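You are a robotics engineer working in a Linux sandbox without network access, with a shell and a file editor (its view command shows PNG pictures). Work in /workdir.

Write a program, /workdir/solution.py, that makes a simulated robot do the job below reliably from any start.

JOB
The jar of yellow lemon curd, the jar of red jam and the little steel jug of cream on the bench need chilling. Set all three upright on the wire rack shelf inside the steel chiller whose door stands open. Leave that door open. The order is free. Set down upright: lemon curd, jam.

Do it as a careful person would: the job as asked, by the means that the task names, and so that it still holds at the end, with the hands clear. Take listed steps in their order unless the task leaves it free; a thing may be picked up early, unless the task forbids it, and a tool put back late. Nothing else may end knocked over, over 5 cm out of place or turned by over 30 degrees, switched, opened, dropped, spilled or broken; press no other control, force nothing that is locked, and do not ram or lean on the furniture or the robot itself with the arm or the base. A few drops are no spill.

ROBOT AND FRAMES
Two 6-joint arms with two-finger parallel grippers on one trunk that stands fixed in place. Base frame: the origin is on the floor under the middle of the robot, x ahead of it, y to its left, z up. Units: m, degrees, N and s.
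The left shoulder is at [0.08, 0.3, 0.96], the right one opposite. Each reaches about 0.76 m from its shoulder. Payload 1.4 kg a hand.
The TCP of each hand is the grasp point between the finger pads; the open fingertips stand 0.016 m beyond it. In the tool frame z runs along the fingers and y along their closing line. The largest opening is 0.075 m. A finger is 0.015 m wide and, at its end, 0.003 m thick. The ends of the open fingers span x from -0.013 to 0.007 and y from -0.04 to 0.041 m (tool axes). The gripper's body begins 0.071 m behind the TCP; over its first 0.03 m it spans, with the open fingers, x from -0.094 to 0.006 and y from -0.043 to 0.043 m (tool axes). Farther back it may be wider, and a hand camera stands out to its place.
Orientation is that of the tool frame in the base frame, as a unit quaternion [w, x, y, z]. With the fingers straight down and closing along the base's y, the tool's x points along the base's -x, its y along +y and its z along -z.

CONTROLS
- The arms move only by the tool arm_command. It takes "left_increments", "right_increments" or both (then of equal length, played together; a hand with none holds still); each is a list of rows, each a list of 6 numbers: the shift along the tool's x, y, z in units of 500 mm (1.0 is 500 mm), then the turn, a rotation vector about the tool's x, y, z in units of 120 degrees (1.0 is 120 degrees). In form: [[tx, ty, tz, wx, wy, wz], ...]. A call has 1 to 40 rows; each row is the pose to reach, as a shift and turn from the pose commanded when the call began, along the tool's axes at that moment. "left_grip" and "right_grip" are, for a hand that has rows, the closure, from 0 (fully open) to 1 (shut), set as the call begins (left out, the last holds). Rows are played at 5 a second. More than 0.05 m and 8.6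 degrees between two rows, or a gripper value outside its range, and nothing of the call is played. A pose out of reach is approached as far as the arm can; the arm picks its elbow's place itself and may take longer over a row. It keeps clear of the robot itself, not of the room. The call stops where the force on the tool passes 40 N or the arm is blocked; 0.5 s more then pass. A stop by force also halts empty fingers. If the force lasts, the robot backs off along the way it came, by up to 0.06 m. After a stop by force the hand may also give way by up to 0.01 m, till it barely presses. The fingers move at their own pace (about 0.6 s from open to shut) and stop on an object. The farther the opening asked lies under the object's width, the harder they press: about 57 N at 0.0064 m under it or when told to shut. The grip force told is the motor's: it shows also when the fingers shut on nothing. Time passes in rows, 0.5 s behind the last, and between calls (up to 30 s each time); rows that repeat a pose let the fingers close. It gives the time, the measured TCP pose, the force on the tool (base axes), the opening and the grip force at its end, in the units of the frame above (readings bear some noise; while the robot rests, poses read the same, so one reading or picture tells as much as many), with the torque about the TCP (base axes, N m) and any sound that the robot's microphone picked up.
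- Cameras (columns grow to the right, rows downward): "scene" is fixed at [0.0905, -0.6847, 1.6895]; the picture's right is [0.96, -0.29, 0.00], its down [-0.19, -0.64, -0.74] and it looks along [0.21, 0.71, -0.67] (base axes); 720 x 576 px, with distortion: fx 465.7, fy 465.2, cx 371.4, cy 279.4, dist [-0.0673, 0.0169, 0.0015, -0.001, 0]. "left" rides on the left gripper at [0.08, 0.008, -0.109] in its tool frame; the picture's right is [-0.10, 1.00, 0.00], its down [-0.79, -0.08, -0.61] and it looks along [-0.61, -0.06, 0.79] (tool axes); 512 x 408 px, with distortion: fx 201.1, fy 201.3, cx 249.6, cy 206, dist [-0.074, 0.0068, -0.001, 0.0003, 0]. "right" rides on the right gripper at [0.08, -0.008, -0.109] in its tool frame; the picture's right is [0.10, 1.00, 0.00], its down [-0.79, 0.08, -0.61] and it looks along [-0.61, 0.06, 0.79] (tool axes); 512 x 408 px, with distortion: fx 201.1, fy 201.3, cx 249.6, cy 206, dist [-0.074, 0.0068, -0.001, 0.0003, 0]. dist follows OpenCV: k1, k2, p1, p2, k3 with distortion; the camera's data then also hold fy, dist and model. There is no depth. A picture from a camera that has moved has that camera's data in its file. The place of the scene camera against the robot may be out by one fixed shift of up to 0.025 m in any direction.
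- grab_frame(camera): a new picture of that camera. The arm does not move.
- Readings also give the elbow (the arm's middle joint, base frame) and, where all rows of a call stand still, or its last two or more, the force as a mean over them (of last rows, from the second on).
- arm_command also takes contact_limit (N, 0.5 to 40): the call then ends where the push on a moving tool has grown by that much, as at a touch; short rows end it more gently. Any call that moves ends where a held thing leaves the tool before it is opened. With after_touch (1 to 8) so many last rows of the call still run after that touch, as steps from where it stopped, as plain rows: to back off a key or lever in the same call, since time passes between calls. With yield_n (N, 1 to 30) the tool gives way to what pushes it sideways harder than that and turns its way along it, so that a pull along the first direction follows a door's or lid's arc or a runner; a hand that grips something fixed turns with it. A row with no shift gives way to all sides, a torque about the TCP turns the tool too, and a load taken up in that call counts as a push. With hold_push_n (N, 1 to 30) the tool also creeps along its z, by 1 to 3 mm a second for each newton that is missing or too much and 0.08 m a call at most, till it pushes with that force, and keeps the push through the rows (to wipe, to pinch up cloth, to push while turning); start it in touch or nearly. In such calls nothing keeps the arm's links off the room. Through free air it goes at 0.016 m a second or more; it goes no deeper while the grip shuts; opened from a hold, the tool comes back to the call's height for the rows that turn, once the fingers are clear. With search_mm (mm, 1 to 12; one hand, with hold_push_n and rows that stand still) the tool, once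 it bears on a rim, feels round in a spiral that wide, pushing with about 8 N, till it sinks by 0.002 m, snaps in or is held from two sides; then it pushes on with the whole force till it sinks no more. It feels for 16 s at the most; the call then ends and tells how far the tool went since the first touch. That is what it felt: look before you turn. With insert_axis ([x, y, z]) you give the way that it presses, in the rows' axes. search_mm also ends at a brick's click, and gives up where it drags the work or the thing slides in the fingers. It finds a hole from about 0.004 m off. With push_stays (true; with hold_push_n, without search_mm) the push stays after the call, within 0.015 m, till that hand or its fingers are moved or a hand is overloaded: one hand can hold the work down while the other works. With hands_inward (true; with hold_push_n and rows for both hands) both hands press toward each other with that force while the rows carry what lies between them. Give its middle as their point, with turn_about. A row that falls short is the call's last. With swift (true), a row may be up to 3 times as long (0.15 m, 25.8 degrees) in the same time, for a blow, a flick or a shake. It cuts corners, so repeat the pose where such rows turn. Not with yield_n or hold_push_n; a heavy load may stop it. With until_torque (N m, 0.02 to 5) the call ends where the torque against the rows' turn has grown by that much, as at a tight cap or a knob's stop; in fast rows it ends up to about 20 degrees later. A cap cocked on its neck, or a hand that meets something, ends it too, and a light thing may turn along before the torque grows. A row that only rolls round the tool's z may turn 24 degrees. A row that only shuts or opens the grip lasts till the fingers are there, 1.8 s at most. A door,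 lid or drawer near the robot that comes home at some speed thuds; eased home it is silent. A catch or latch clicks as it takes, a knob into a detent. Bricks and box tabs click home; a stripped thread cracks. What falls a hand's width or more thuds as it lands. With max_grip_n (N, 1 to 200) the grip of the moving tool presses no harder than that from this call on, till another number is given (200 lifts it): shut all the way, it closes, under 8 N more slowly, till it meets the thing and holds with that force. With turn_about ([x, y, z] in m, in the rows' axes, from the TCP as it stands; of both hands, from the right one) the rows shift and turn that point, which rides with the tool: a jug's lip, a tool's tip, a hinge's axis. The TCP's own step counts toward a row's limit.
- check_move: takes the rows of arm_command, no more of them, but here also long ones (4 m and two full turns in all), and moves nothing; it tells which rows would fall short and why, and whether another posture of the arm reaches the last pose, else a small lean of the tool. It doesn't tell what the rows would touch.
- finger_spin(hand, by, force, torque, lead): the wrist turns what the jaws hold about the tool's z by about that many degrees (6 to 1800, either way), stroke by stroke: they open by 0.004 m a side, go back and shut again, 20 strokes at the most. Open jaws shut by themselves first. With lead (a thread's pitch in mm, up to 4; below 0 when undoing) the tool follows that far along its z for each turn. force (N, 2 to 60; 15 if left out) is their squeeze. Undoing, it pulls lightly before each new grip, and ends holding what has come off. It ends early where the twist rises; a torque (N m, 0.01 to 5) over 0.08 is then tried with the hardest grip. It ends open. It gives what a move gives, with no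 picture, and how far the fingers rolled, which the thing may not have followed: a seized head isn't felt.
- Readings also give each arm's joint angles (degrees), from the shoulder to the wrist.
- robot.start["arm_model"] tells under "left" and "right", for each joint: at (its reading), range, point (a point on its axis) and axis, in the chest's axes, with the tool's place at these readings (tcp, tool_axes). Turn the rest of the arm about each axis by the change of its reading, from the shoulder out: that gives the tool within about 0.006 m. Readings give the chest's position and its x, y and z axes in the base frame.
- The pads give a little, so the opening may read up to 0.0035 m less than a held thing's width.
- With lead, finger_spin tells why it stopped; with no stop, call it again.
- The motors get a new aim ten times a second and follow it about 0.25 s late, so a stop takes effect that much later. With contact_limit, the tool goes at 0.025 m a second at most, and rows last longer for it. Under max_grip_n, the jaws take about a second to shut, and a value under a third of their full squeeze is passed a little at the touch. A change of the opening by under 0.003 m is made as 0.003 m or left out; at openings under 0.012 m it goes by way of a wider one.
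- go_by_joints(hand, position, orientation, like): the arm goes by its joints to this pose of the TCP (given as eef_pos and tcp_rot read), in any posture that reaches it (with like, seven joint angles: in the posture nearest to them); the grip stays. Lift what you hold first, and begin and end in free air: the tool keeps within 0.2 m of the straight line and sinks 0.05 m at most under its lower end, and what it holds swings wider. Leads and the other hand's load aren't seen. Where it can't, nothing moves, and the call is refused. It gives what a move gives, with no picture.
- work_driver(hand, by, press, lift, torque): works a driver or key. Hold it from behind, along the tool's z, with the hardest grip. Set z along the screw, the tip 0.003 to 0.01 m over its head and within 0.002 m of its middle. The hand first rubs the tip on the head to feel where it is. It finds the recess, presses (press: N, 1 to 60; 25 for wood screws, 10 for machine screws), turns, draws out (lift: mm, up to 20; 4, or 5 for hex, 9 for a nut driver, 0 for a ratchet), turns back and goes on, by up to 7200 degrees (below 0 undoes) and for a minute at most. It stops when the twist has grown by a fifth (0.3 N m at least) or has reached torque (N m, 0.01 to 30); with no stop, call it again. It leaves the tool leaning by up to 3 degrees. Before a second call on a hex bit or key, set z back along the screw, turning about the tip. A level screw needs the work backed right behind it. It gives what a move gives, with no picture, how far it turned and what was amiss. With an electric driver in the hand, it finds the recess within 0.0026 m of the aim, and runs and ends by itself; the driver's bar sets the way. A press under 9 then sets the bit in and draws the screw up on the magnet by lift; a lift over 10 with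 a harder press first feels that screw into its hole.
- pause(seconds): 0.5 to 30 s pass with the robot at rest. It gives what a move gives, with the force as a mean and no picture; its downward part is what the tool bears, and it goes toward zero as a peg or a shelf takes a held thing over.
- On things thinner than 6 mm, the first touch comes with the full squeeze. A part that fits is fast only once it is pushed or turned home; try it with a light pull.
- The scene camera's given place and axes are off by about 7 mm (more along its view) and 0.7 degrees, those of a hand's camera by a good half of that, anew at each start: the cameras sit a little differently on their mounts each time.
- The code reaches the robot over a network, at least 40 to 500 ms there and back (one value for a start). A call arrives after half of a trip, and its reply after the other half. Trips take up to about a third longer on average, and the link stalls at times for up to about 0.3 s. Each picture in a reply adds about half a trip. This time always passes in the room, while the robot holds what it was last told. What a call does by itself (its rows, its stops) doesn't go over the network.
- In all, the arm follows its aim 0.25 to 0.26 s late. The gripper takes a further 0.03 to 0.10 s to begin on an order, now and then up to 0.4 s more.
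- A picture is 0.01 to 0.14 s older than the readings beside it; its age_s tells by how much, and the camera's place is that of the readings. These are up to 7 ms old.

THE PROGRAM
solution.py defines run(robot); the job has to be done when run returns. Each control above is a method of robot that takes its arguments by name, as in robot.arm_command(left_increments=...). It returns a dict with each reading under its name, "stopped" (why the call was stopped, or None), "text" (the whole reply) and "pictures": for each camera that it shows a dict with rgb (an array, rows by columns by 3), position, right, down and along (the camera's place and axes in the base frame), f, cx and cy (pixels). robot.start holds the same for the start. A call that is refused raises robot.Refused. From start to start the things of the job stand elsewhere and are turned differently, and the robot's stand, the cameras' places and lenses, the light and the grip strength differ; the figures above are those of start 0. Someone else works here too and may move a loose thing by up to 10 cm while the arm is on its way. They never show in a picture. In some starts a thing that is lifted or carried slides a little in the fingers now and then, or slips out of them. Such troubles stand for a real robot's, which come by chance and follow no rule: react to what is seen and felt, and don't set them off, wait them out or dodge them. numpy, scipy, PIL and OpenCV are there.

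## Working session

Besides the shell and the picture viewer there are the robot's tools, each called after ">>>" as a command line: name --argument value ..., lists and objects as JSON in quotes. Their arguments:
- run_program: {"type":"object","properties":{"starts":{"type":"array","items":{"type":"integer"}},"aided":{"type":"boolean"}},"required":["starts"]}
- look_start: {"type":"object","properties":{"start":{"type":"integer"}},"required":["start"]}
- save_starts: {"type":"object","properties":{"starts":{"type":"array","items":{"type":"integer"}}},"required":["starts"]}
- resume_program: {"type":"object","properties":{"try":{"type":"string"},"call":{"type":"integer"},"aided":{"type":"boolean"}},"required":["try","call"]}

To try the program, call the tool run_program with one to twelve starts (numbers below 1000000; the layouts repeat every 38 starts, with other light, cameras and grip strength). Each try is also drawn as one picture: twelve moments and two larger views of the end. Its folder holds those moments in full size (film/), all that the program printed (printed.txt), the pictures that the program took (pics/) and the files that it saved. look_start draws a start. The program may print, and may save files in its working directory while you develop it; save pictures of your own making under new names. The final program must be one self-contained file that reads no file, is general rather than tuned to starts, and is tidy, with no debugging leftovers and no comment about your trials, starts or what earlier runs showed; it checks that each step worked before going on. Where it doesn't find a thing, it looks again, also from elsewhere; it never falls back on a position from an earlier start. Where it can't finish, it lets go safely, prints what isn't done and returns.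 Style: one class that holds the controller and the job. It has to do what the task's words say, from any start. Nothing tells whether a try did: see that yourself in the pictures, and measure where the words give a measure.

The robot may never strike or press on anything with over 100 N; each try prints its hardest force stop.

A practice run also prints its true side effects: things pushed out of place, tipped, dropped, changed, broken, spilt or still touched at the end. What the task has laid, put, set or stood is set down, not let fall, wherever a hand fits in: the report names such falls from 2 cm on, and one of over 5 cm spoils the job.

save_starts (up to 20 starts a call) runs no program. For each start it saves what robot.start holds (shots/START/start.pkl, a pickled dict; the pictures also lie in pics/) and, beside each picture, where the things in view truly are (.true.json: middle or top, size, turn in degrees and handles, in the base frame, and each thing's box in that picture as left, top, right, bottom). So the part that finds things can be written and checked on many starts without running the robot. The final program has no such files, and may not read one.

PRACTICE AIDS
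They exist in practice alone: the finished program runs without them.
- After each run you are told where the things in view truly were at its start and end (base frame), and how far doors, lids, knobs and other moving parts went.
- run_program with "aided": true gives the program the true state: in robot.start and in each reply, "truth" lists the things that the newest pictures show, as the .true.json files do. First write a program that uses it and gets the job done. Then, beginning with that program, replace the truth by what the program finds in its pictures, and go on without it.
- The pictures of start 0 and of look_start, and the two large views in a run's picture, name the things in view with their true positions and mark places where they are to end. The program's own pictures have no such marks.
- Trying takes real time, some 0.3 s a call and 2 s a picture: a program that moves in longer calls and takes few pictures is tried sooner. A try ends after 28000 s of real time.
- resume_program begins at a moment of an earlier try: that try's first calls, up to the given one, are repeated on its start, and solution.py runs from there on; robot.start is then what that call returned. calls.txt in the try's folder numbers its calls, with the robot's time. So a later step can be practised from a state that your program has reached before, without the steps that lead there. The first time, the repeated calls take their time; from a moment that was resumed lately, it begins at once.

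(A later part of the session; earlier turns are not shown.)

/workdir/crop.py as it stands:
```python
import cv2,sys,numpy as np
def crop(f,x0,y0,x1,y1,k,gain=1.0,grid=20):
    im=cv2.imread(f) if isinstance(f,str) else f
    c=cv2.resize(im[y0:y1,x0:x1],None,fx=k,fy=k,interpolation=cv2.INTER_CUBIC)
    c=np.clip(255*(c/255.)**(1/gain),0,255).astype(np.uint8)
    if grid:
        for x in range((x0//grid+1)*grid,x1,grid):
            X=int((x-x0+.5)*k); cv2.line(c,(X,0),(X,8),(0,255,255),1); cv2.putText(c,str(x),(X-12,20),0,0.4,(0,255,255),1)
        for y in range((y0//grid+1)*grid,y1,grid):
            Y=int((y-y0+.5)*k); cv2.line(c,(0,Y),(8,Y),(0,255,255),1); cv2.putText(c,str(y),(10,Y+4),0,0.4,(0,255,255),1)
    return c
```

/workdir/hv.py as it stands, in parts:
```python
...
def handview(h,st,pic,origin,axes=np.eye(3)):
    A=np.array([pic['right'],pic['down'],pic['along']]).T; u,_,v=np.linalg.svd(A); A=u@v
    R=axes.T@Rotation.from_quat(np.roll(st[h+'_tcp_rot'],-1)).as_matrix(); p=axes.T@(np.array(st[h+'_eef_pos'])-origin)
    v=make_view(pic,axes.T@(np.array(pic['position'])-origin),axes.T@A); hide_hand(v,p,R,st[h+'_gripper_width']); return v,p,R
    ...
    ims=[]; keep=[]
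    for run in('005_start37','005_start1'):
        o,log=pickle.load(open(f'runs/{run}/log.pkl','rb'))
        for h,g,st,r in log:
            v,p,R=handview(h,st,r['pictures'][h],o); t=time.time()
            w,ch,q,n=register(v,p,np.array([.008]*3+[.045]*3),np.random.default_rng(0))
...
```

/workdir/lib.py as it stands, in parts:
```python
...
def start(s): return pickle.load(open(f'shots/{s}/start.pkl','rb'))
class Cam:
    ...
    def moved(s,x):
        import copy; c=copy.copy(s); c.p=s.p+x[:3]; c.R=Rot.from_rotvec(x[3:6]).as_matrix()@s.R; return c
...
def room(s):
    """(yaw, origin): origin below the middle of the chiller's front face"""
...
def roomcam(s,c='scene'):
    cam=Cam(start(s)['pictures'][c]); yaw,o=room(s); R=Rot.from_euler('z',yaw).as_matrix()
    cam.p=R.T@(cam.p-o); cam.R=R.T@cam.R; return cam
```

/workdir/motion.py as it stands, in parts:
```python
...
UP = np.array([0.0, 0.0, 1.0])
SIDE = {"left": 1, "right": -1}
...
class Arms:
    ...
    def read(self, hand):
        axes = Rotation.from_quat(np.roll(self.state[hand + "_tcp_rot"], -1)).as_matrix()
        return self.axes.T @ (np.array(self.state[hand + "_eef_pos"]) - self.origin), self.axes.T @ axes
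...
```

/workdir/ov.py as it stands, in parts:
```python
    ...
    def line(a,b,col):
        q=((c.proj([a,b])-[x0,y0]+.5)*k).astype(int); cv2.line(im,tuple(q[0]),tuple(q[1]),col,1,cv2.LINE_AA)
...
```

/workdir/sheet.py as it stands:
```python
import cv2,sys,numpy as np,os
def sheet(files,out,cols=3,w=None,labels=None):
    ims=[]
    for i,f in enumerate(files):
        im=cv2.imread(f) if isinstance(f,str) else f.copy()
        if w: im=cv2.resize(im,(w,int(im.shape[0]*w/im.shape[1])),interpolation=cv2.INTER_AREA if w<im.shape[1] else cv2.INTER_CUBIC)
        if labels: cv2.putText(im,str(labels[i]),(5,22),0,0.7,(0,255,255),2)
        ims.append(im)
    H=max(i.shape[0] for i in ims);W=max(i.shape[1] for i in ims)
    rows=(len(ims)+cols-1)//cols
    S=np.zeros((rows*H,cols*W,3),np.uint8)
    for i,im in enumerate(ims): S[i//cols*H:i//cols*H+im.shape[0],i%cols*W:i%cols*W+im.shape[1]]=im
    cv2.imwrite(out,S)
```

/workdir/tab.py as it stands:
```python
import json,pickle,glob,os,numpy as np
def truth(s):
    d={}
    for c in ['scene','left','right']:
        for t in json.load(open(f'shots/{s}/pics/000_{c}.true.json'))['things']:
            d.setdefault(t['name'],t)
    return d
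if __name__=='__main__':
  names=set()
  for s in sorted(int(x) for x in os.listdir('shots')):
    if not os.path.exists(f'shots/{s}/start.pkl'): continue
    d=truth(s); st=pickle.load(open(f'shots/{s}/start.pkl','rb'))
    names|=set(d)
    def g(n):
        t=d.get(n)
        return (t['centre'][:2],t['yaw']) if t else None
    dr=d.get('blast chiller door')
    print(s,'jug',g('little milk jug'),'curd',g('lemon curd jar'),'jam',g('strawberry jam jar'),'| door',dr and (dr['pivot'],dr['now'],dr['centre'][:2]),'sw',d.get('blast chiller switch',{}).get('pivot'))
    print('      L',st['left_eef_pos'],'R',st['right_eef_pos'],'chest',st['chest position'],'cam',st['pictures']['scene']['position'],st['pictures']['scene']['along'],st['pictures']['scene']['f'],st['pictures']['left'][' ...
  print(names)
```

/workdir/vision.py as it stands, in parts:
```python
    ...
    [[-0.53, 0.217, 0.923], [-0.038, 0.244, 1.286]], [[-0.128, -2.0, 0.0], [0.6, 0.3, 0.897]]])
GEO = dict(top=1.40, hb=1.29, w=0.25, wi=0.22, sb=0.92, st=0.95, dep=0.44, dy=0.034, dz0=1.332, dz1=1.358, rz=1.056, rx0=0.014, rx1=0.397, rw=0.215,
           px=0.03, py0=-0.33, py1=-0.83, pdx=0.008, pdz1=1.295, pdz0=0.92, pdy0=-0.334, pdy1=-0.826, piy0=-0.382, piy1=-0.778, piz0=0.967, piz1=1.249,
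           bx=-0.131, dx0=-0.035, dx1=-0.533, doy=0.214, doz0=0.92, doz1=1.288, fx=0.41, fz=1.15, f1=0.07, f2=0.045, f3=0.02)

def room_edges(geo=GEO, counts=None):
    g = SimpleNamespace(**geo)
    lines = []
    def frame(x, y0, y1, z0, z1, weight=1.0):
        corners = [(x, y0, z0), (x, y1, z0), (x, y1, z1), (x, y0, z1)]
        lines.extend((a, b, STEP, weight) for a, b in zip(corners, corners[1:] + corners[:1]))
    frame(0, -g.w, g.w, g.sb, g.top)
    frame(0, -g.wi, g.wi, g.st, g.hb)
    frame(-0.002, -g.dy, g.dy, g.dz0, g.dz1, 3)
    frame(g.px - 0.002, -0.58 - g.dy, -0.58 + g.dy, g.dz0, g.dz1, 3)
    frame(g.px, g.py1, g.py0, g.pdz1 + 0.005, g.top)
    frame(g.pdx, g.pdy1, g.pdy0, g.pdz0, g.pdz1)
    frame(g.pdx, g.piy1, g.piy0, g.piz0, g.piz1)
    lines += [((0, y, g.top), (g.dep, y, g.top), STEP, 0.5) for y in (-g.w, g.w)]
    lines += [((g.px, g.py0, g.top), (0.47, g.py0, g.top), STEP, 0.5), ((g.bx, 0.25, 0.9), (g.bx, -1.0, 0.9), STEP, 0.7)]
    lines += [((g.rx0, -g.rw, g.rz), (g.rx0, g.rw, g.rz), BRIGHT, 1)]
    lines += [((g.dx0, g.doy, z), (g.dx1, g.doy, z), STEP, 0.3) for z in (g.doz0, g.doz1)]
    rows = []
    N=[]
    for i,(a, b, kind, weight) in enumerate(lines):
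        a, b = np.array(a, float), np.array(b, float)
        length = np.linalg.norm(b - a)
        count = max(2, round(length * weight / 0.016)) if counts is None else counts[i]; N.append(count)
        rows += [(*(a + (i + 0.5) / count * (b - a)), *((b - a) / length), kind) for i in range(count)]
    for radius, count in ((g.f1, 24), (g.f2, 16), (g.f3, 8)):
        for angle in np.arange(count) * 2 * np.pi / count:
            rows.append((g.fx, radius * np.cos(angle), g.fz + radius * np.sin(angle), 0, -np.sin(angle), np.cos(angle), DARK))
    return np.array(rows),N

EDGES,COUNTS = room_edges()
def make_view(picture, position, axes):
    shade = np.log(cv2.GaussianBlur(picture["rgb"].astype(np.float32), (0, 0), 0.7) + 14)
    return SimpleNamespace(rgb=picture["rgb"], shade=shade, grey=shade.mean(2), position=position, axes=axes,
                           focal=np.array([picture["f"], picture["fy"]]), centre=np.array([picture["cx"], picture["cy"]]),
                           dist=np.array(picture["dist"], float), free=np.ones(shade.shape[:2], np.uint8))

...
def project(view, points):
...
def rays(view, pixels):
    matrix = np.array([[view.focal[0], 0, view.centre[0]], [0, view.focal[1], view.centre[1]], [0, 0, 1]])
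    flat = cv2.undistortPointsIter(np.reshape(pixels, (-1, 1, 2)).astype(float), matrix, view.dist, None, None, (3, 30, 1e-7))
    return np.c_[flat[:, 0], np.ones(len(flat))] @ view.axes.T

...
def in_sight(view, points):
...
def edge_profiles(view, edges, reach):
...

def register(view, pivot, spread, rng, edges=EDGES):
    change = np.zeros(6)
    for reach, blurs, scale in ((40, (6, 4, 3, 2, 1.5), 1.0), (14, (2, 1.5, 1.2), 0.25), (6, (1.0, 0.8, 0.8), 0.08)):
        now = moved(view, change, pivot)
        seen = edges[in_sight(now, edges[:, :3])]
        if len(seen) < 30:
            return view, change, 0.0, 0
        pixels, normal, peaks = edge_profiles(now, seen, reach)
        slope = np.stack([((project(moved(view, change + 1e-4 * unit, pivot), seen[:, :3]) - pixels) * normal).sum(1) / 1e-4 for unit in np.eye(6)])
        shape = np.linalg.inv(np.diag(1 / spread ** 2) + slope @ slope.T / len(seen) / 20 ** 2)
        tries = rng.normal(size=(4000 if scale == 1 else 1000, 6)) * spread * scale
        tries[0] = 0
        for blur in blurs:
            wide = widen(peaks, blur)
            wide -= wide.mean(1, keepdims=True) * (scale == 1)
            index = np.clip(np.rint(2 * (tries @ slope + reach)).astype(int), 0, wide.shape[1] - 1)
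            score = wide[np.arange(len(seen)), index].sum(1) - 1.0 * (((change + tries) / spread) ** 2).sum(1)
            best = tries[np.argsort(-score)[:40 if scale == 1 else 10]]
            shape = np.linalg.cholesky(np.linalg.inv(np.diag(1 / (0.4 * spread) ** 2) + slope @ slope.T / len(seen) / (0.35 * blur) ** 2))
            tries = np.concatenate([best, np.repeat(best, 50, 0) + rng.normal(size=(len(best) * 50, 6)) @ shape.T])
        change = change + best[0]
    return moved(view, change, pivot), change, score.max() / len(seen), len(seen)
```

View /workdir/pics/a.png

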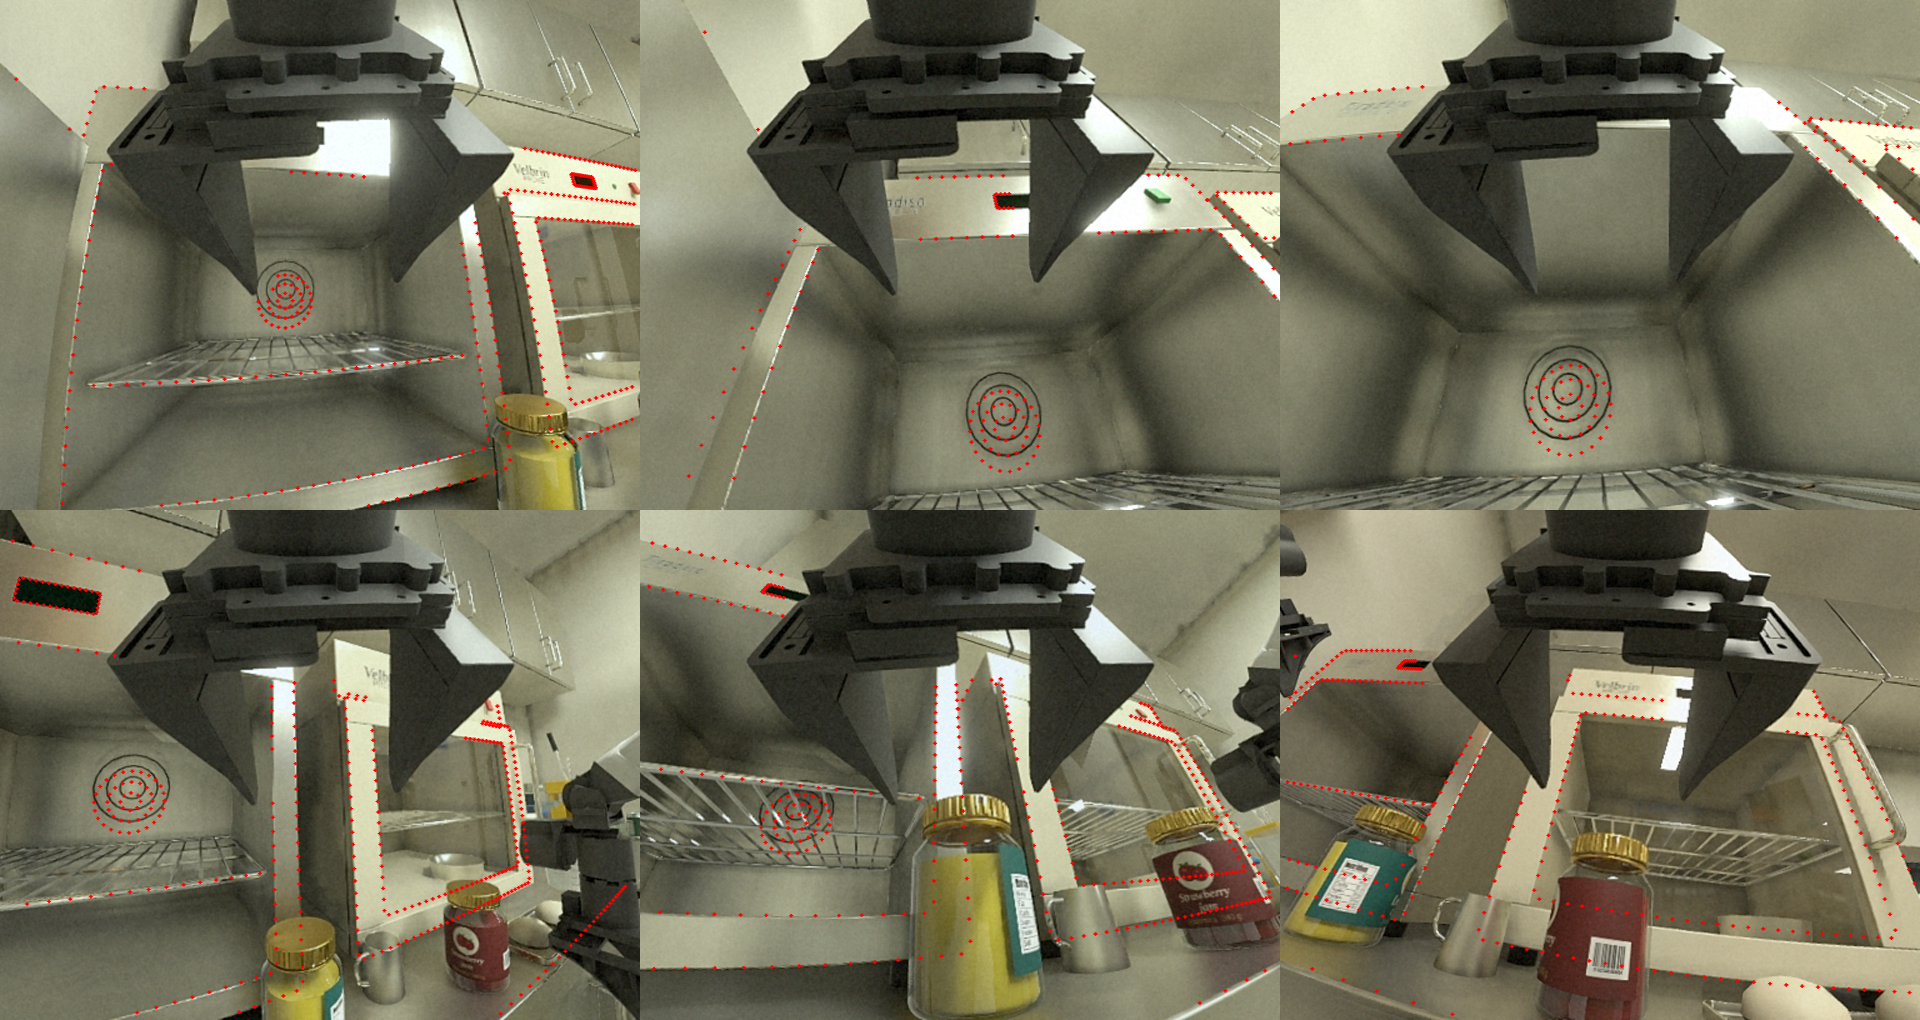

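```bash
cd /workdir; cat > ba2.py <<'E'
from hv import *
from scipy.optimize import least_squares
import lib
g=dict(GEO); g.update(fz=1.172,f1=0.07)
views=[]
E,N=room_edges(g,COUNTS); rng=np.random.default_rng(0)
for run in('005_start37','005_start1'):
    o,log=pickle.load(open(f'runs/{run}/log.pkl','rb'))
    for h,_,st,r in log:
        v,p,R=handview(h,st,r['pictures'][h],o); w,ch,q,n=register(v,p,np.array([.008]*3+[.045]*3),rng,E); views.append(w)
for s in (2,12,16,17,20,22,24,25,27,30,32,33,26,36,1,3,6,21):
    c=lib.roomcam(s); v=make_view(lib.start(s)['pictures']['scene'],c.p,c.R); w,ch,q,n=register(v,v.position,np.array([.015]*3+[.01]*3),rng,E); views.append(w)
keys=[k for k in g if k not in('w','top')]
for it,reach in enumerate([4,3,2,2]):
    E,_=room_edges(g,COUNTS); J=np.stack([(room_edges({**g,k:g[k]+1e-4},COUNTS)[0]-E)[:,:3]/1e-4 for k in keys])
    A=[];B=[]
    for i,v in enumerate(views):
        m=in_sight(v,E[:,:3]); px,n,pk=edge_profiles(v,E[m],reach); ok=pk.max(1)>0.25; d=np.argmax(pk,1)/2-reach
        Jg=np.stack([((project(v,E[m,:3]+1e-4*j[m])-px)*n).sum(1)/1e-4 for j in J],1)
        Jp=np.zeros((len(px),6*len(views))); Jp[:,6*i:6*i+6]=np.stack([((project(moved(v,1e-4*u,v.position),E[m,:3])-px)*n).sum(1)/1e-4 for u in np.eye(6)],1)
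        A.append(np.c_[Jg,Jp][ok]); B.append(d[ok])
    A=np.vstack(A);B=np.concatenate(B); w=np.ones(len(B))
    for _ in range(8):
        x=np.linalg.solve(A.T@(A*w[:,None])+np.diag(np.r_[np.full(len(keys),1/.003**2),np.full(6*len(views),1/.02**2)]),A.T@(w*B)); r=B-A@x; w=1/(1+(r/.6)**2)
    for k,d in zip(keys,x): g[k]+=d
    views=[moved(v,x[len(keys)+6*i:][:6],v.position) for i,v in enumerate(views)]
    print(np.median(abs(r)))
print({k:round(float(v),4) for k,v in g.items()})
pickle.dump((g,views[:32]),open('ba2.pkl','wb'))
E
python3 ba2.py
cat > m3.py <<'E'
from hv import *
import lib
from sheet import sheet
from crop import crop
o,log=pickle.load(open('runs/005_start37/log.pkl','rb'))
out=[]
for i in (2,11):
    h,g,st,r=log[i]; out.append(crop(r['pictures'][h]['rgb'][...,::-1].copy(),80,160,440,408,2.7,2.2,20))
sheet(out,'pics/a.png',2)
for s in (0,1,2,3):
  st=lib.start(s)
  for h in SIDE:
    v,p,R=handview(h,st,st['pictures'][h],np.zeros(3)); print(s,h,(v.position-p)@R*1e3,(R.T@v.axes).T.ravel(),v.centre,v.dist)
E
python3 m3.py
```

```text
0.37312841075271636
0.4263136436365008
0.4453882903614398
0.46843873905008276
{'top': 1.4, 'hb': 1.2918, 'w': 0.25, 'wi': 0.2199, 'sb': 0.9216, 'st': 0.9502, 'dep': 0.44, 'dy': 0.0338, 'dz0': 1.3326, 'dz1': 1.3578, 'rz': 1.0568, 'rx0': 0.0141, 'rx1': 0.397, 'rw': 0.215, 'px': 0.03, 'py0': -0.3308, 'py1': -0.8299, 'pdx': 0.0101, 'pdz1': 1.2881, 'pdz0': 0.923, 'pdy0': -0.3317, 'pdy1': -0.828, 'piy0': -0.3801, 'piy1': -0.7811, 'piz0': 0.9595, 'piz1': 1.2502, 'bx': -0.1303, 'dx0': -0.035, 'dx1': -0.533, 'doy': 0.2121, 'doz0': 0.9227, 'doz1': 1.287, 'fx': 0.3978, 'fz': 1.1813, 'f1': 0.0743, 'f2': 0.0493, 'f3': 0.0242}
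0 left [  80.0243    7.6131 -109.2752] [-0.1002  0.995   0.0008 -0.7861 -0.0787 -0.6131 -0.6099 -0.0621  0.79  ] [249.6 206. ] [-0.074   0.0068 -0.001   0.0003  0.    ]
0 right [  80.7878   -8.3455 -108.6347] [ 0.0955  0.9954  0.0003 -0.7865  0.0756 -0.613  -0.6102  0.0583  0.7901] [249.6 206. ] [-0.074   0.0068 -0.001   0.0003  0.    ]
1 left [  79.9866    7.1264 -108.987 ] [-0.0997  0.995  -0.0013 -0.7867 -0.0797 -0.6121 -0.6092 -0.06    0.7908] [249.6 206. ] [-0.074   0.0068 -0.001   0.0003  0.    ]
1 right [  80.2048   -8.3051 -108.6985] [ 0.0978  0.9952 -0.     -0.7872  0.0773 -0.6119 -0.6089  0.0599  0.791 ] [249.6 206. ] [-0.074   0.0068 -0.001   0.0003  0.    ]
2 left [  80.0929    7.6176 -109.2824] [-0.0979  0.9952 -0.0012 -0.7866 -0.0781 -0.6126 -0.6097 -0.059   0.7904] [249.6 206. ] [-0.074   0.0068 -0.001   0.0003  0.    ]
2 right [  79.3681   -8.6219 -107.0319] [ 0.0992  0.9951 -0.003  -0.7865  0.0766 -0.6129 -0.6096  0.0631  0.7902] [249.6 206. ] [-0.074   0.0068 -0.001   0.0003  0.    ]
3 left [  79.7273    7.4455 -109.3291] [-0.0986  0.9951 -0.0012 -0.7881 -0.0789 -0.6105 -0.6076 -0.0593  0.792 ] [249.6 206. ] [-0.074   0.0068 -0.001   0.0003  0.    ]
3 right [  80.1743   -8.4454 -108.8155] [ 0.0977  0.9952  0.0002 -0.7875  0.0774 -0.6114 -0.6085  0.0596  0.7913] [249.6 206. ] [-0.074   0.0068 -0.001   0.0003  0.    ]
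```

View /workdir/pics/a.png

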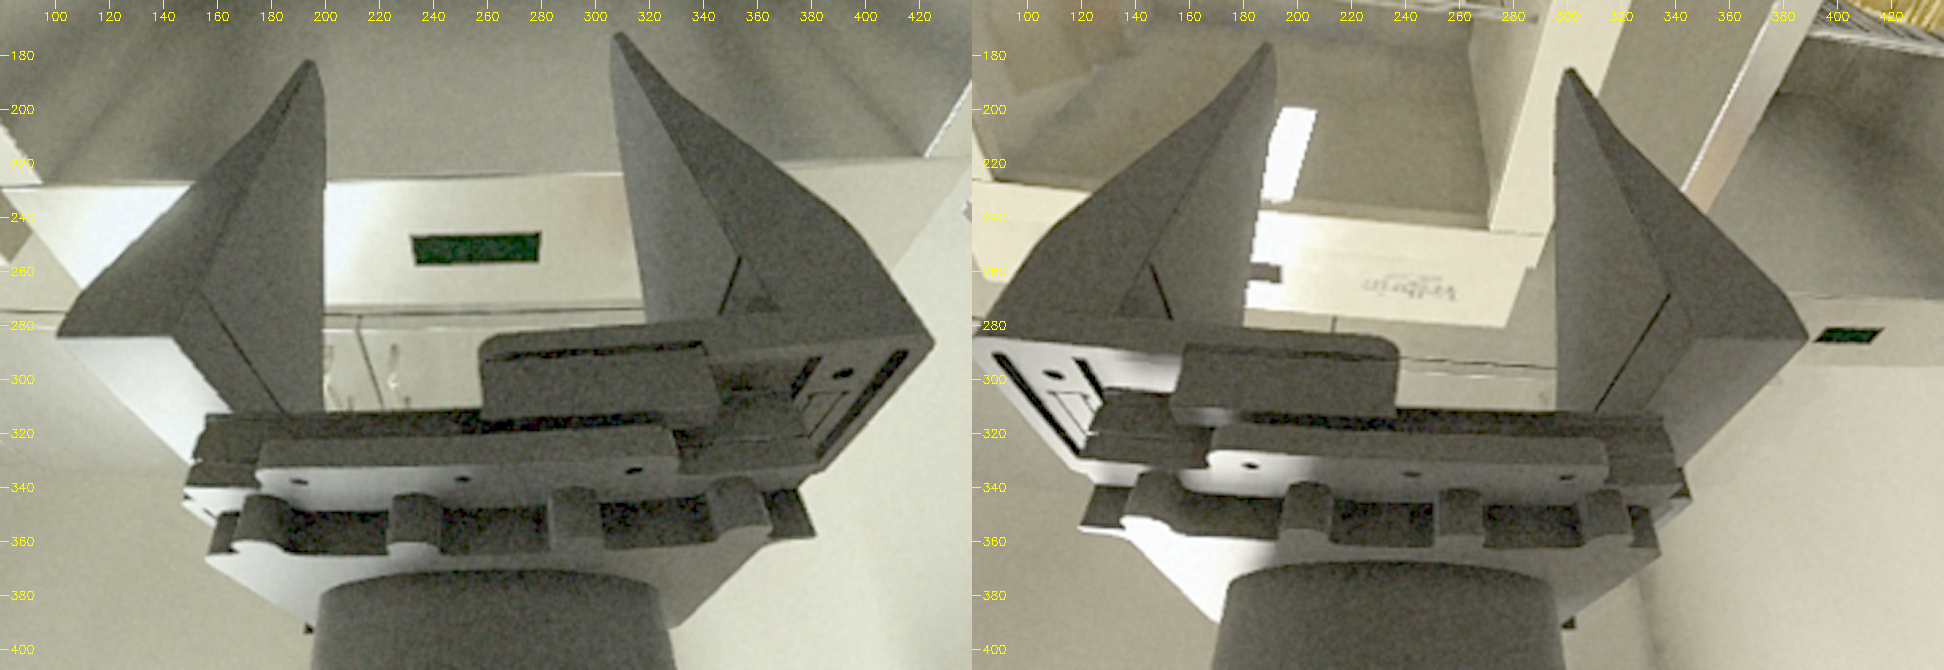

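```bash
cd /workdir; python3 - <<'E'
import re
s=open('vision.py').read()
i=s.index('GEO = dict('); j=s.index('def room_edges')
s=s[:i]+'''GEO = dict(top=1.40, hb=1.291, w=0.25, wi=0.22, sb=0.921, st=0.95, dep=0.44, dy=0.034, dz0=1.3325, dz1=1.3575, rz=1.0565, rx0=0.014, rx1=0.397, rw=0.215,
           px=0.03, py0=-0.33, py1=-0.83, pdx=0.01, pdz1=1.288, pdz0=0.922, pdy0=-0.332, pdy1=-0.828, piy0=-0.38, piy1=-0.78, piz0=0.96, piz1=1.25,
           bx=-0.13, dx0=-0.035, dx1=-0.533, doy=0.212, doz0=0.922, doz1=1.288, fx=0.398, fz=1.18, f1=0.0745, f2=0.0495, f3=0.0245)

'''+s[j:]
s=s.replace("def register(view, pivot, spread, rng, edges=EDGES):","def register(view, pivot, spread, rng, edges=EDGES, sight=in_sight):").replace("edges[in_sight(now, edges[:, :3])]","edges[sight(now, edges[:, :3])]")
open('vision.py','w').write(s)
E
cat > m4.py <<'E'
from hv import *
import lib
from sheet import sheet
def toolview(h,pic):
    s=SIDE[h]; A=np.array([[-.0987*s,.9951,0],[-.787,-.078*s,-.612],[-.609,-.0603*s,.791]]).T; u,_,v=np.linalg.svd(A)
    return make_view(pic,np.array([.08,.008*s,-.109]),u@v)
o,log=pickle.load(open('runs/005_start37/log.pkl','rb'))
v=toolview('left',log[2][3]['pictures']['left'])
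def hit(px,ax,val):
    d=rays(v,np.array(px,float)); return v.position+d*((val-v.position[ax])/d[:,ax])[:,None]
print(1e3*hit([(194,183),(173,207),(110,268),(311,173),(333,200),(393,240)],0,.006)); print(1e3*hit([(199.5,195),(199.5,270)],1,-.0375),1e3*hit([(306,185),(318,270)],1,.0375))
def fe(p):
    L=[((.006,p[0],.015),(.006,p[1],-.008),8),((.006,p[2],-.012),(.006,p[3],-.042),10),((p[4],.0375,.008),(p[5],.0375,-.035),12),((-.002,.0375,p[6]),(-.002,.040,p[6]),2)]
    rows=[]
    for s in(-1,1):
        for a,b,n in L:
            a=np.array(a)*[1,s,1];b=np.array(b)*[1,s,1]
            rows+=[(*(a+(i+.5)/n*(b-a)),*((b-a)/np.linalg.norm(b-a)),0) for i in range(n)]
    return np.array(rows)
V=[toolview(h,lib.start(s)['pictures'][h]) for s in lib.STARTS for h in SIDE]
p=np.array([.040,.0455,.047,.0635,-.01,-.055,.021]); rng=np.random.default_rng(0); yes=lambda v,P:np.ones(len(P),bool)
for it in range(4):
    E=fe(p); R=[register(v,np.zeros(3),np.array([.003]*3+[.003]*3),rng,E,yes) for v in V]
    J=[(fe(p+1e-4*u)-E)[:,:3]/1e-4 for u in np.eye(7)]; A=[];B=[]
    for i,(w,ch,q,_) in enumerate(R):
        px,n,pk=edge_profiles(w,E,4); ok=pk.max(1)>.3; d=np.argmax(pk,1)/2-4
        Jg=np.stack([((project(w,E[:,:3]+1e-4*j)-px)*n).sum(1)/1e-4 for j in J],1); Jp=np.zeros((len(px),3*len(V)))
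        Jp[:,3*i:3*i+3]=np.stack([((project(moved(w,1e-4*u,np.zeros(3)),E[:,:3])-px)*n).sum(1)/1e-4 for u in np.eye(6)[:3]],1); A.append(np.c_[Jg,Jp][ok]);B.append(d[ok])
    A=np.vstack(A);B=np.concatenate(B);w=np.ones(len(B)); C=np.array([r[1] for r in R]); L=np.r_[np.full(7,1/.005**2),np.full(3*len(V),1/.002**2)]
    for _ in range(6):
        x=np.linalg.solve(A.T@(A*w[:,None])+np.diag(L),A.T@(w*B)-L*np.r_[np.zeros(7),C[:,:3].ravel()]); r=B-A@x; w=1/(1+(r/.6)**2)
    p=p+x[:7]; print(p*1e3,np.median(abs(r)),'mean',C.mean(0)*1e3,'std',C.std(0)*1e3,np.min([r[2] for r in R]))
ims=[]
for i in np.argsort([r[2] for r in R])[[0,1,2,40]]:
    w=R[i][0]; im=cv2.resize(w.rgb[...,::-1],None,fx=2,fy=2); im=(255*(im/255.)**.55).astype(np.uint8).copy()
    for u in (project(w,E[:,:3])+.5)*2-.5: cv2.circle(im,tuple(np.round(u*16).astype(int)),20,(0,0,255),-1,cv2.LINE_AA,4)
    ims.append(im[300:620,160:880])
sheet(ims,'pics/a.png',2)
for run in('005_start37','005_start1'):
    o,log=pickle.load(open(f'runs/{run}/log.pkl','rb'))
    for H in SIDE:
        C=np.array([register(toolview(h,r['pictures'][h]),np.zeros(3),np.array([.003]*3+[.003]*3),rng,E,yes)[1] for h,g,st,r in log if h==H])*1e3; print(run,H,C.mean(0),C.std(0))
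E
python3 m4.py
```

```text
[[  6.     -41.4819  20.7792]
 [  6.     -49.1478  -7.6306]
 [  6.     -67.6497 -53.56  ]
 [  6.      45.6177  20.5954]
 [  6.      50.4903 -13.4588]
 [  6.      67.9536 -47.4879]]
[[ -0.6656 -37.5     13.9051]
 [-33.1955 -37.5    -28.7827]] [[  8.4928  37.5      1.3153]
 [-22.4302  37.5    -41.3544]]
[ 39.4427  43.7442  43.9754  56.5701 -12.8542 -37.8649  17.965 ] 0.26516245830618246 mean [ 0.3983  0.7085  3.1963  0.1016 -0.3326 -0.1754] std [2.6606 2.5505 1.5797 0.7766 0.7918 0.7602] 0.18106028836827318
[ 39.5933  43.9261  44.6679  56.9805 -12.5903 -40.7544  24.7232] 0.2269815832592963 mean [-0.6598  0.6513 -1.5858 -0.1585 -0.1903  0.0625] std [3.0733 2.5413 3.2216 0.7329 0.728  0.6981] 0.3923655190000154
[ 39.608   43.898   44.5662  56.9633 -12.7804 -40.9785  27.3259] 0.21706179965511818 mean [-0.7454  0.6624 -0.1644 -0.2331 -0.2676  0.0518] std [3.1305 2.5514 3.3026 0.7118 0.7386 0.7078] 0.4155252305449896
[ 39.5829  43.8847  44.5344  56.9379 -12.8347 -41.0287  27.4923] 0.2169105980004239 mean [-0.8251  0.6404  0.0746 -0.1569 -0.0402 -0.0506] std [3.0954 2.5685 3.2491 0.651  0.7649 0.6064] 0.4083441122420219
005_start37 left [-7.4218 -1.7789  4.1702 -0.2064 -0.1311  0.0551] [0.1392 0.0619 0.5099 0.5629 0.6295 0.6851]
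005_start37 right [-3.7241  3.3153  2.91   -0.3419  0.0954  0.176 ] [0.1694 0.0912 0.5111 0.6149 0.4777 0.5529]
005_start1 left [-4.7191  0.8427  0.3808  0.0306  0.5051 -0.1942] [0.1039 0.083  0.4138 0.8478 0.7473 0.5769]
005_start1 right [-2.4471  2.3214 -0.6676 -0.8782 -0.0631  0.5563] [0.1528 0.0822 0.399  0.6297 0.7328 0.6692]
```

View /workdir/pics/a.png

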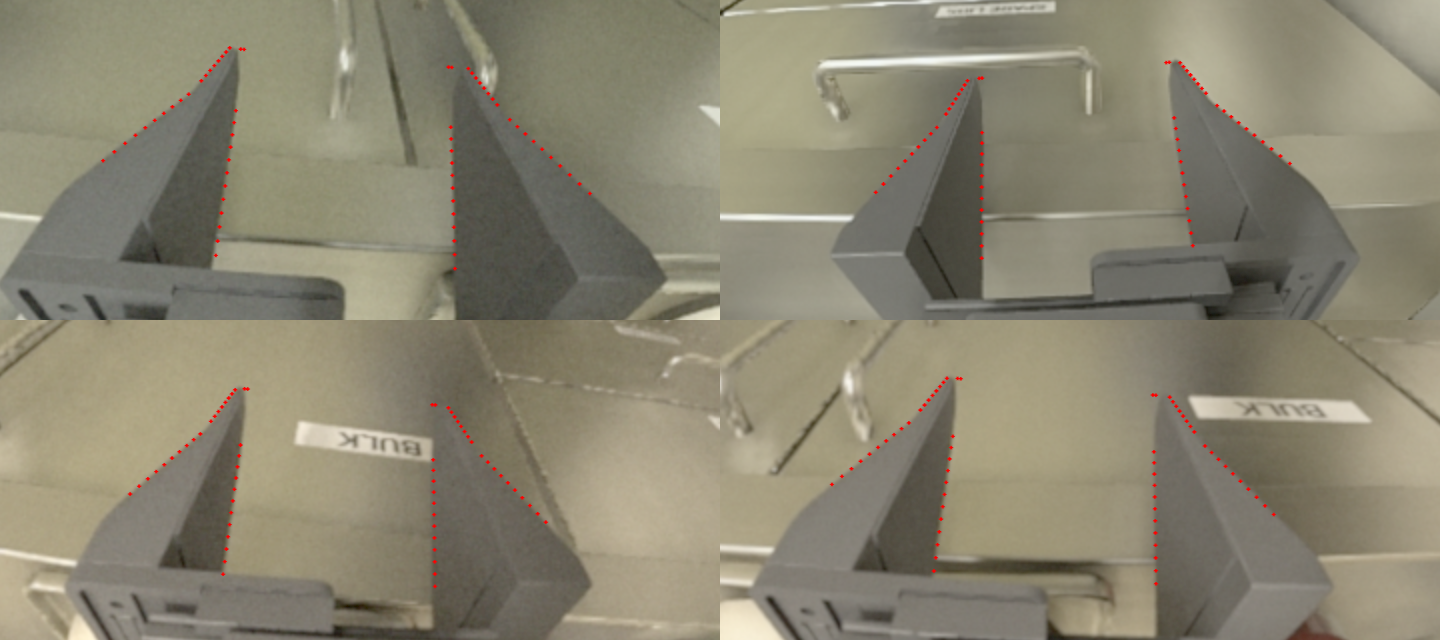

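```bash
cd /workdir
cat > m5.py <<'E'
from hv import *
from sheet import sheet
g,views=pickle.load(open('ba2.pkl','rb'))
import lib
T=lib.truth(37); o=lib.room(37)[1]
def rect(v,c,H,W=0.06,k=4000):
    c=np.array(c); d=c[:2]-v.position[:2]; d/=np.linalg.norm(d); t=np.array([d[1],-d[0],0])
    a,b=np.meshgrid(np.arange(-W,W,1/k),np.arange(H,-.02,-1/k)); P=np.r_[c[:2],0.9]+a[...,None]*t+b[...,None]*UP
    px=project(v,P).astype(np.float32); im=cv2.remap(v.rgb[...,::-1].copy(),px[...,0],px[...,1],cv2.INTER_CUBIC); im=(255*(im/255.)**.75).astype(np.uint8)
    for z in np.arange(0,H,.01): Y=int((H-z)*k); cv2.line(im,(0,Y),(12,Y),(0,255,255),1); cv2.putText(im,str(round(z*1e3)),(14,Y+4),0,.4,(0,255,255),1)
    for y in np.arange(-.05,.051,.01): X=int((y+W)*k); cv2.line(im,(X,0),(X,12),(0,255,255),1); cv2.putText(im,str(round(y*1e3)),(X-8,24),0,.4,(0,255,255),1)
    print(v.position, np.linalg.norm(c[:2]-v.position[:2])); return im
C=lambda n:np.array(T[n]['centre'])-o
sheet([rect(views[13],C('strawberry jam jar'),.135),rect(views[8],C('lemon curd jar'),.135),rect(views[14],C('little milk jug'),.135),rect(views[13],C('little milk jug'),.135)],'pics/a.png',4)
E
python3 m5.py
```

```text
[-0.2509 -0.3492  0.9736] 0.2111595129035844
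[-0.221 -0.162  0.942] 0.18215583056687853
[-0.2118 -0.3429  0.9473] 0.18880371233831678
[-0.2509 -0.3492  0.9736] 0.22810356809995608
```

View /workdir/pics/a.png

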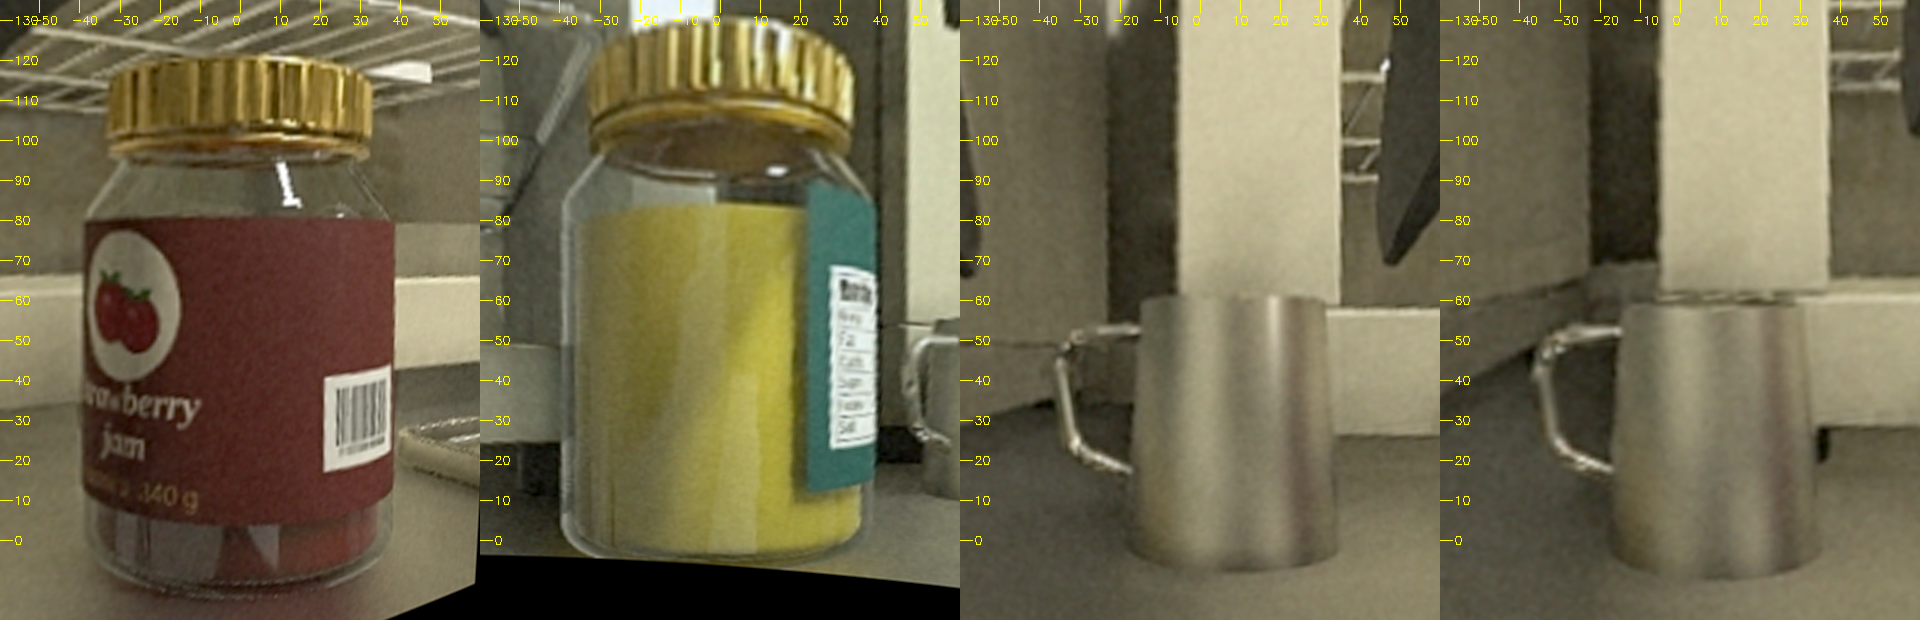

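>>> save_starts --starts '[38,39,40,41,42,43,44,45,46,47,48,49,50,51,52,53,54,55,56,57]'

```text
shots/38: start.pkl, pics/000_scene.true.json, pics/000_right.true.json, pics/000_left.true.json
shots/39: start.pkl, pics/000_scene.true.json, pics/000_right.true.json, pics/000_left.true.json
shots/40: start.pkl, pics/000_scene.true.json, pics/000_right.true.json, pics/000_left.true.json
shots/41: start.pkl, pics/000_scene.true.json, pics/000_right.true.json, pics/000_left.true.json
shots/42: start.pkl, pics/000_scene.true.json, pics/000_right.true.json, pics/000_left.true.json
shots/43: start.pkl, pics/000_scene.true.json, pics/000_right.true.json, pics/000_left.true.json
shots/44: start.pkl, pics/000_scene.true.json, pics/000_right.true.json, pics/000_left.true.json
shots/45: start.pkl, pics/000_scene.true.json, pics/000_right.true.json, pics/000_left.true.json
shots/46: start.pkl, pics/000_scene.true.json, pics/000_right.true.json, pics/000_left.true.json
shots/47: start.pkl, pics/000_scene.true.json, pics/000_right.true.json, pics/000_left.true.json
shots/48: start.pkl, pics/000_scene.true.json, pics/000_right.true.json, pics/000_left.true.json
shots/49: start.pkl, pics/000_scene.true.json, pics/000_right.true.json, pics/000_left.true.json
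shots/50: start.pkl, pics/000_scene.true.json, pics/000_right.true.json, pics/000_left.true.json
shots/51: start.pkl, pics/000_scene.true.json, pics/000_right.true.json, pics/000_left.true.json
shots/52: start.pkl, pics/000_scene.true.json, pics/000_right.true.json, pics/000_left.true.json
shots/53: start.pkl, pics/000_scene.true.json, pics/000_right.true.json, pics/000_left.true.json
shots/54: start.pkl, pics/000_scene.true.json, pics/000_right.true.json, pics/000_left.true.json
shots/55: start.pkl, pics/000_scene.true.json, pics/000_right.true.json, pics/000_left.true.json
shots/56: start.pkl, pics/000_scene.true.json, pics/000_right.true.json, pics/000_left.true.json
shots/57: start.pkl, pics/000_scene.true.json, pics/000_right.true.json, pics/000_left.true.json
```

>>> save_starts --starts '[58,59,60,61,62,63,64,65,66,67,68,69,70,71,72,73,74,75]'

```text
shots/58: start.pkl, pics/000_scene.true.json, pics/000_right.true.json, pics/000_left.true.json
shots/59: start.pkl, pics/000_scene.true.json, pics/000_right.true.json, pics/000_left.true.json
shots/60: start.pkl, pics/000_scene.true.json, pics/000_right.true.json, pics/000_left.true.json
shots/61: start.pkl, pics/000_scene.true.json, pics/000_right.true.json, pics/000_left.true.json
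shots/62: start.pkl, pics/000_scene.true.json, pics/000_right.true.json, pics/000_left.true.json
shots/63: start.pkl, pics/000_scene.true.json, pics/000_right.true.json, pics/000_left.true.json
shots/64: start.pkl, pics/000_scene.true.json, pics/000_right.true.json, pics/000_left.true.json
shots/65: start.pkl, pics/000_scene.true.json, pics/000_right.true.json, pics/000_left.true.json
shots/66: start.pkl, pics/000_scene.true.json, pics/000_right.true.json, pics/000_left.true.json
shots/67: start.pkl, pics/000_scene.true.json, pics/000_right.true.json, pics/000_left.true.json
shots/68: start.pkl, pics/000_scene.true.json, pics/000_right.true.json, pics/000_left.true.json
shots/69: start.pkl, pics/000_scene.true.json, pics/000_right.true.json, pics/000_left.true.json
shots/70: start.pkl, pics/000_scene.true.json, pics/000_right.true.json, pics/000_left.true.json
shots/71: start.pkl, pics/000_scene.true.json, pics/000_right.true.json, pics/000_left.true.json
start 72: the simulator could not run this start; take another
shots/73: start.pkl, pics/000_scene.true.json, pics/000_right.true.json, pics/000_left.true.json
shots/74: start.pkl, pics/000_scene.true.json, pics/000_right.true.json, pics/000_left.true.json
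shots/75: start.pkl, pics/000_scene.true.json, pics/000_right.true.json, pics/000_left.true.json
```

```bash
cd /workdir; python3 -c "
from lib import *
for s in range(38,76):
    if not os.path.exists(f'shots/{s}/start.pkl'): print(s,'none'); continue
    a=start(s); 
    if s-38==34: print(s,a['left_eef_pos'],room(s),truth(s)); continue
    b=start(s-38); p=a['pictures']['scene'];q=b['pictures']['scene']
    print(s,(p['position']-q['position']).round(2),p['f'],q['f'],p['rgb'].shape,a['pictures']['left']['rgb'].shape,round(p['rgb'].mean()),np.abs(np.array(truth(s)['little milk jug']['centre'])-truth(s-38)['little milk jug']['centre']).max().round(3),np.abs(np.array(a['left_eef_pos'])-b['left_eef_pos']).max().round(3),np.abs(room(s)[1]-room(s-38)[1]).max().round(3))
"
```

```text
38 [ 0.02 -0.19  0.34] 649.9 465.7 (576, 720, 3) (408, 512, 3) 109 0.0 0.0 0.0
39 [-0.12 -0.09 -0.14] 605.9 604.9 (576, 720, 3) (408, 512, 3) 96 0.0 0.001 0.0
40 [-0.01 -0.02 -0.01] 353.1 324.0 (576, 720, 3) (408, 512, 3) 92 0.0 0.001 0.0
41 [-0.18  0.99  0.19] 667.5 481.1 (576, 720, 3) (408, 512, 3) 90 0.0 0.0 0.0
42 [ 0.01 -0.    0.  ] 734.8 734.8 (576, 720, 3) (408, 512, 3) 93 0.0 0.0 0.0
43 [-0.07  0.05  0.03] 734.8 734.8 (576, 720, 3) (408, 512, 3) 86 0.0 0.001 0.0
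44 [-0.05  0.21  0.14] 634.9 479.6 (576, 720, 3) (408, 512, 3) 104 0.0 0.002 0.0
45 [ 0.19 -0.34  0.22] 734.8 692.9 (576, 720, 3) (408, 512, 3) 100 0.0 0.004 0.0
46 [ 0.36  0.2  -0.22] 734.8 632.4 (576, 720, 3) (408, 512, 3) 107 0.0 0.0 0.0
47 [0.09 0.07 0.09] 734.8 734.8 (576, 720, 3) (408, 512, 3) 84 0.0 0.001 0.0
48 [-0.41  1.02  0.09] 734.8 647.1 (576, 720, 3) (408, 512, 3) 85 0.0 0.001 0.0
49 [-0.09  0.2  -0.39] 462.6 734.8 (576, 720, 3) (408, 512, 3) 99 0.0 0.001 0.0
50 [ 0.19 -0.53 -0.29] 408.8 713.0 (576, 720, 3) (408, 512, 3) 87 0.0 0.0 0.0
51 [ 0.13 -0.46  0.12] 734.8 658.9 (576, 720, 3) (408, 512, 3) 81 0.0 0.002 0.0
52 [-0.04 -0.04 -0.08] 454.5 608.2 (576, 720, 3) (408, 512, 3) 95 0.0 0.003 0.0
53 [-0.35  0.58 -0.3 ] 413.9 488.8 (576, 720, 3) (408, 512, 3) 90 0.0 0.003 0.0
54 [ 0.06 -0.5  -0.34] 344.0 672.3 (576, 720, 3) (408, 512, 3) 105 0.0 0.0 0.0
55 [ 0.2  -0.56  0.4 ] 652.9 383.5 (576, 720, 3) (408, 512, 3) 85 0.0 0.001 0.0
56 [ 0.02 -0.29  0.22] 734.8 734.8 (576, 720, 3) (408, 512, 3) 111 0.0 0.002 0.0
57 [-0.37  0.78  0.02] 675.4 734.8 (576, 720, 3) (408, 512, 3) 86 0.0 0.0 0.0
58 [ 0.39 -0.79  0.6 ] 734.8 336.5 (576, 720, 3) (408, 512, 3) 92 0.0 0.001 0.0
59 [ 0.73 -0.01 -0.11] 405.5 556.6 (576, 720, 3) (408, 512, 3) 105 0.0 0.001 0.0
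60 [ 0.32 -0.57  0.3 ] 606.4 297.6 (576, 720, 3) (408, 512, 3) 89 0.0 0.003 0.0
61 [ 0.02 -0.13 -0.11] 539.8 526.2 (576, 720, 3) (408, 512, 3) 97 0.0 0.001 0.0
62 [ 0.22 -0.43  0.36] 549.6 368.5 (576, 720, 3) (408, 512, 3) 100 0.0 0.002 0.0
63 [ 0.43 -0.06  0.12] 525.1 612.4 (576, 720, 3) (408, 512, 3) 114 0.0 0.002 0.0
64 [ 0.4  -0.09  0.55] 734.8 471.7 (576, 720, 3) (408, 512, 3) 109 0.0 0.0 0.0
65 [0.08 0.09 0.13] 561.5 466.2 (576, 720, 3) (408, 512, 3) 90 0.0 0.0 0.0
66 [-0.23  0.41 -0.24] 486.4 734.8 (576, 720, 3) (408, 512, 3) 84 0.0 0.002 0.0
67 [ 0.07  0.2  -0.29] 500.1 711.3 (576, 720, 3) (408, 512, 3) 91 0.0 0.002 0.0
68 [-0.17 -0.15 -0.36] 565.8 632.4 (576, 720, 3) (408, 512, 3) 86 0.0 0.003 0.0
69 [-0.45  0.82 -0.04] 669.1 734.8 (576, 720, 3) (408, 512, 3) 112 0.0 0.0 0.0
70 [-0.    0.13 -0.07] 718.6 506.9 (576, 720, 3) (408, 512, 3) 87 0.0 0.001 0.0
71 [ 0.34 -0.55 -0.64] 333.5 734.8 (576, 720, 3) (408, 512, 3) 104 0.0 0.002 0.0
72 none
73 [-0.17 -0.03 -0.17] 487.4 494.1 (576, 720, 3) (408, 512, 3) 95 0.0 0.0 0.0
74 [ 0.18 -0.12 -0.05] 720.4 466.2 (576, 720, 3) (408, 512, 3) 108 0.0 0.001 0.0
75 [-0.21  0.03 -0.1 ] 458.3 577.9 (576, 720, 3) (408, 512, 3) 111 0.0 0.001 0.0
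```

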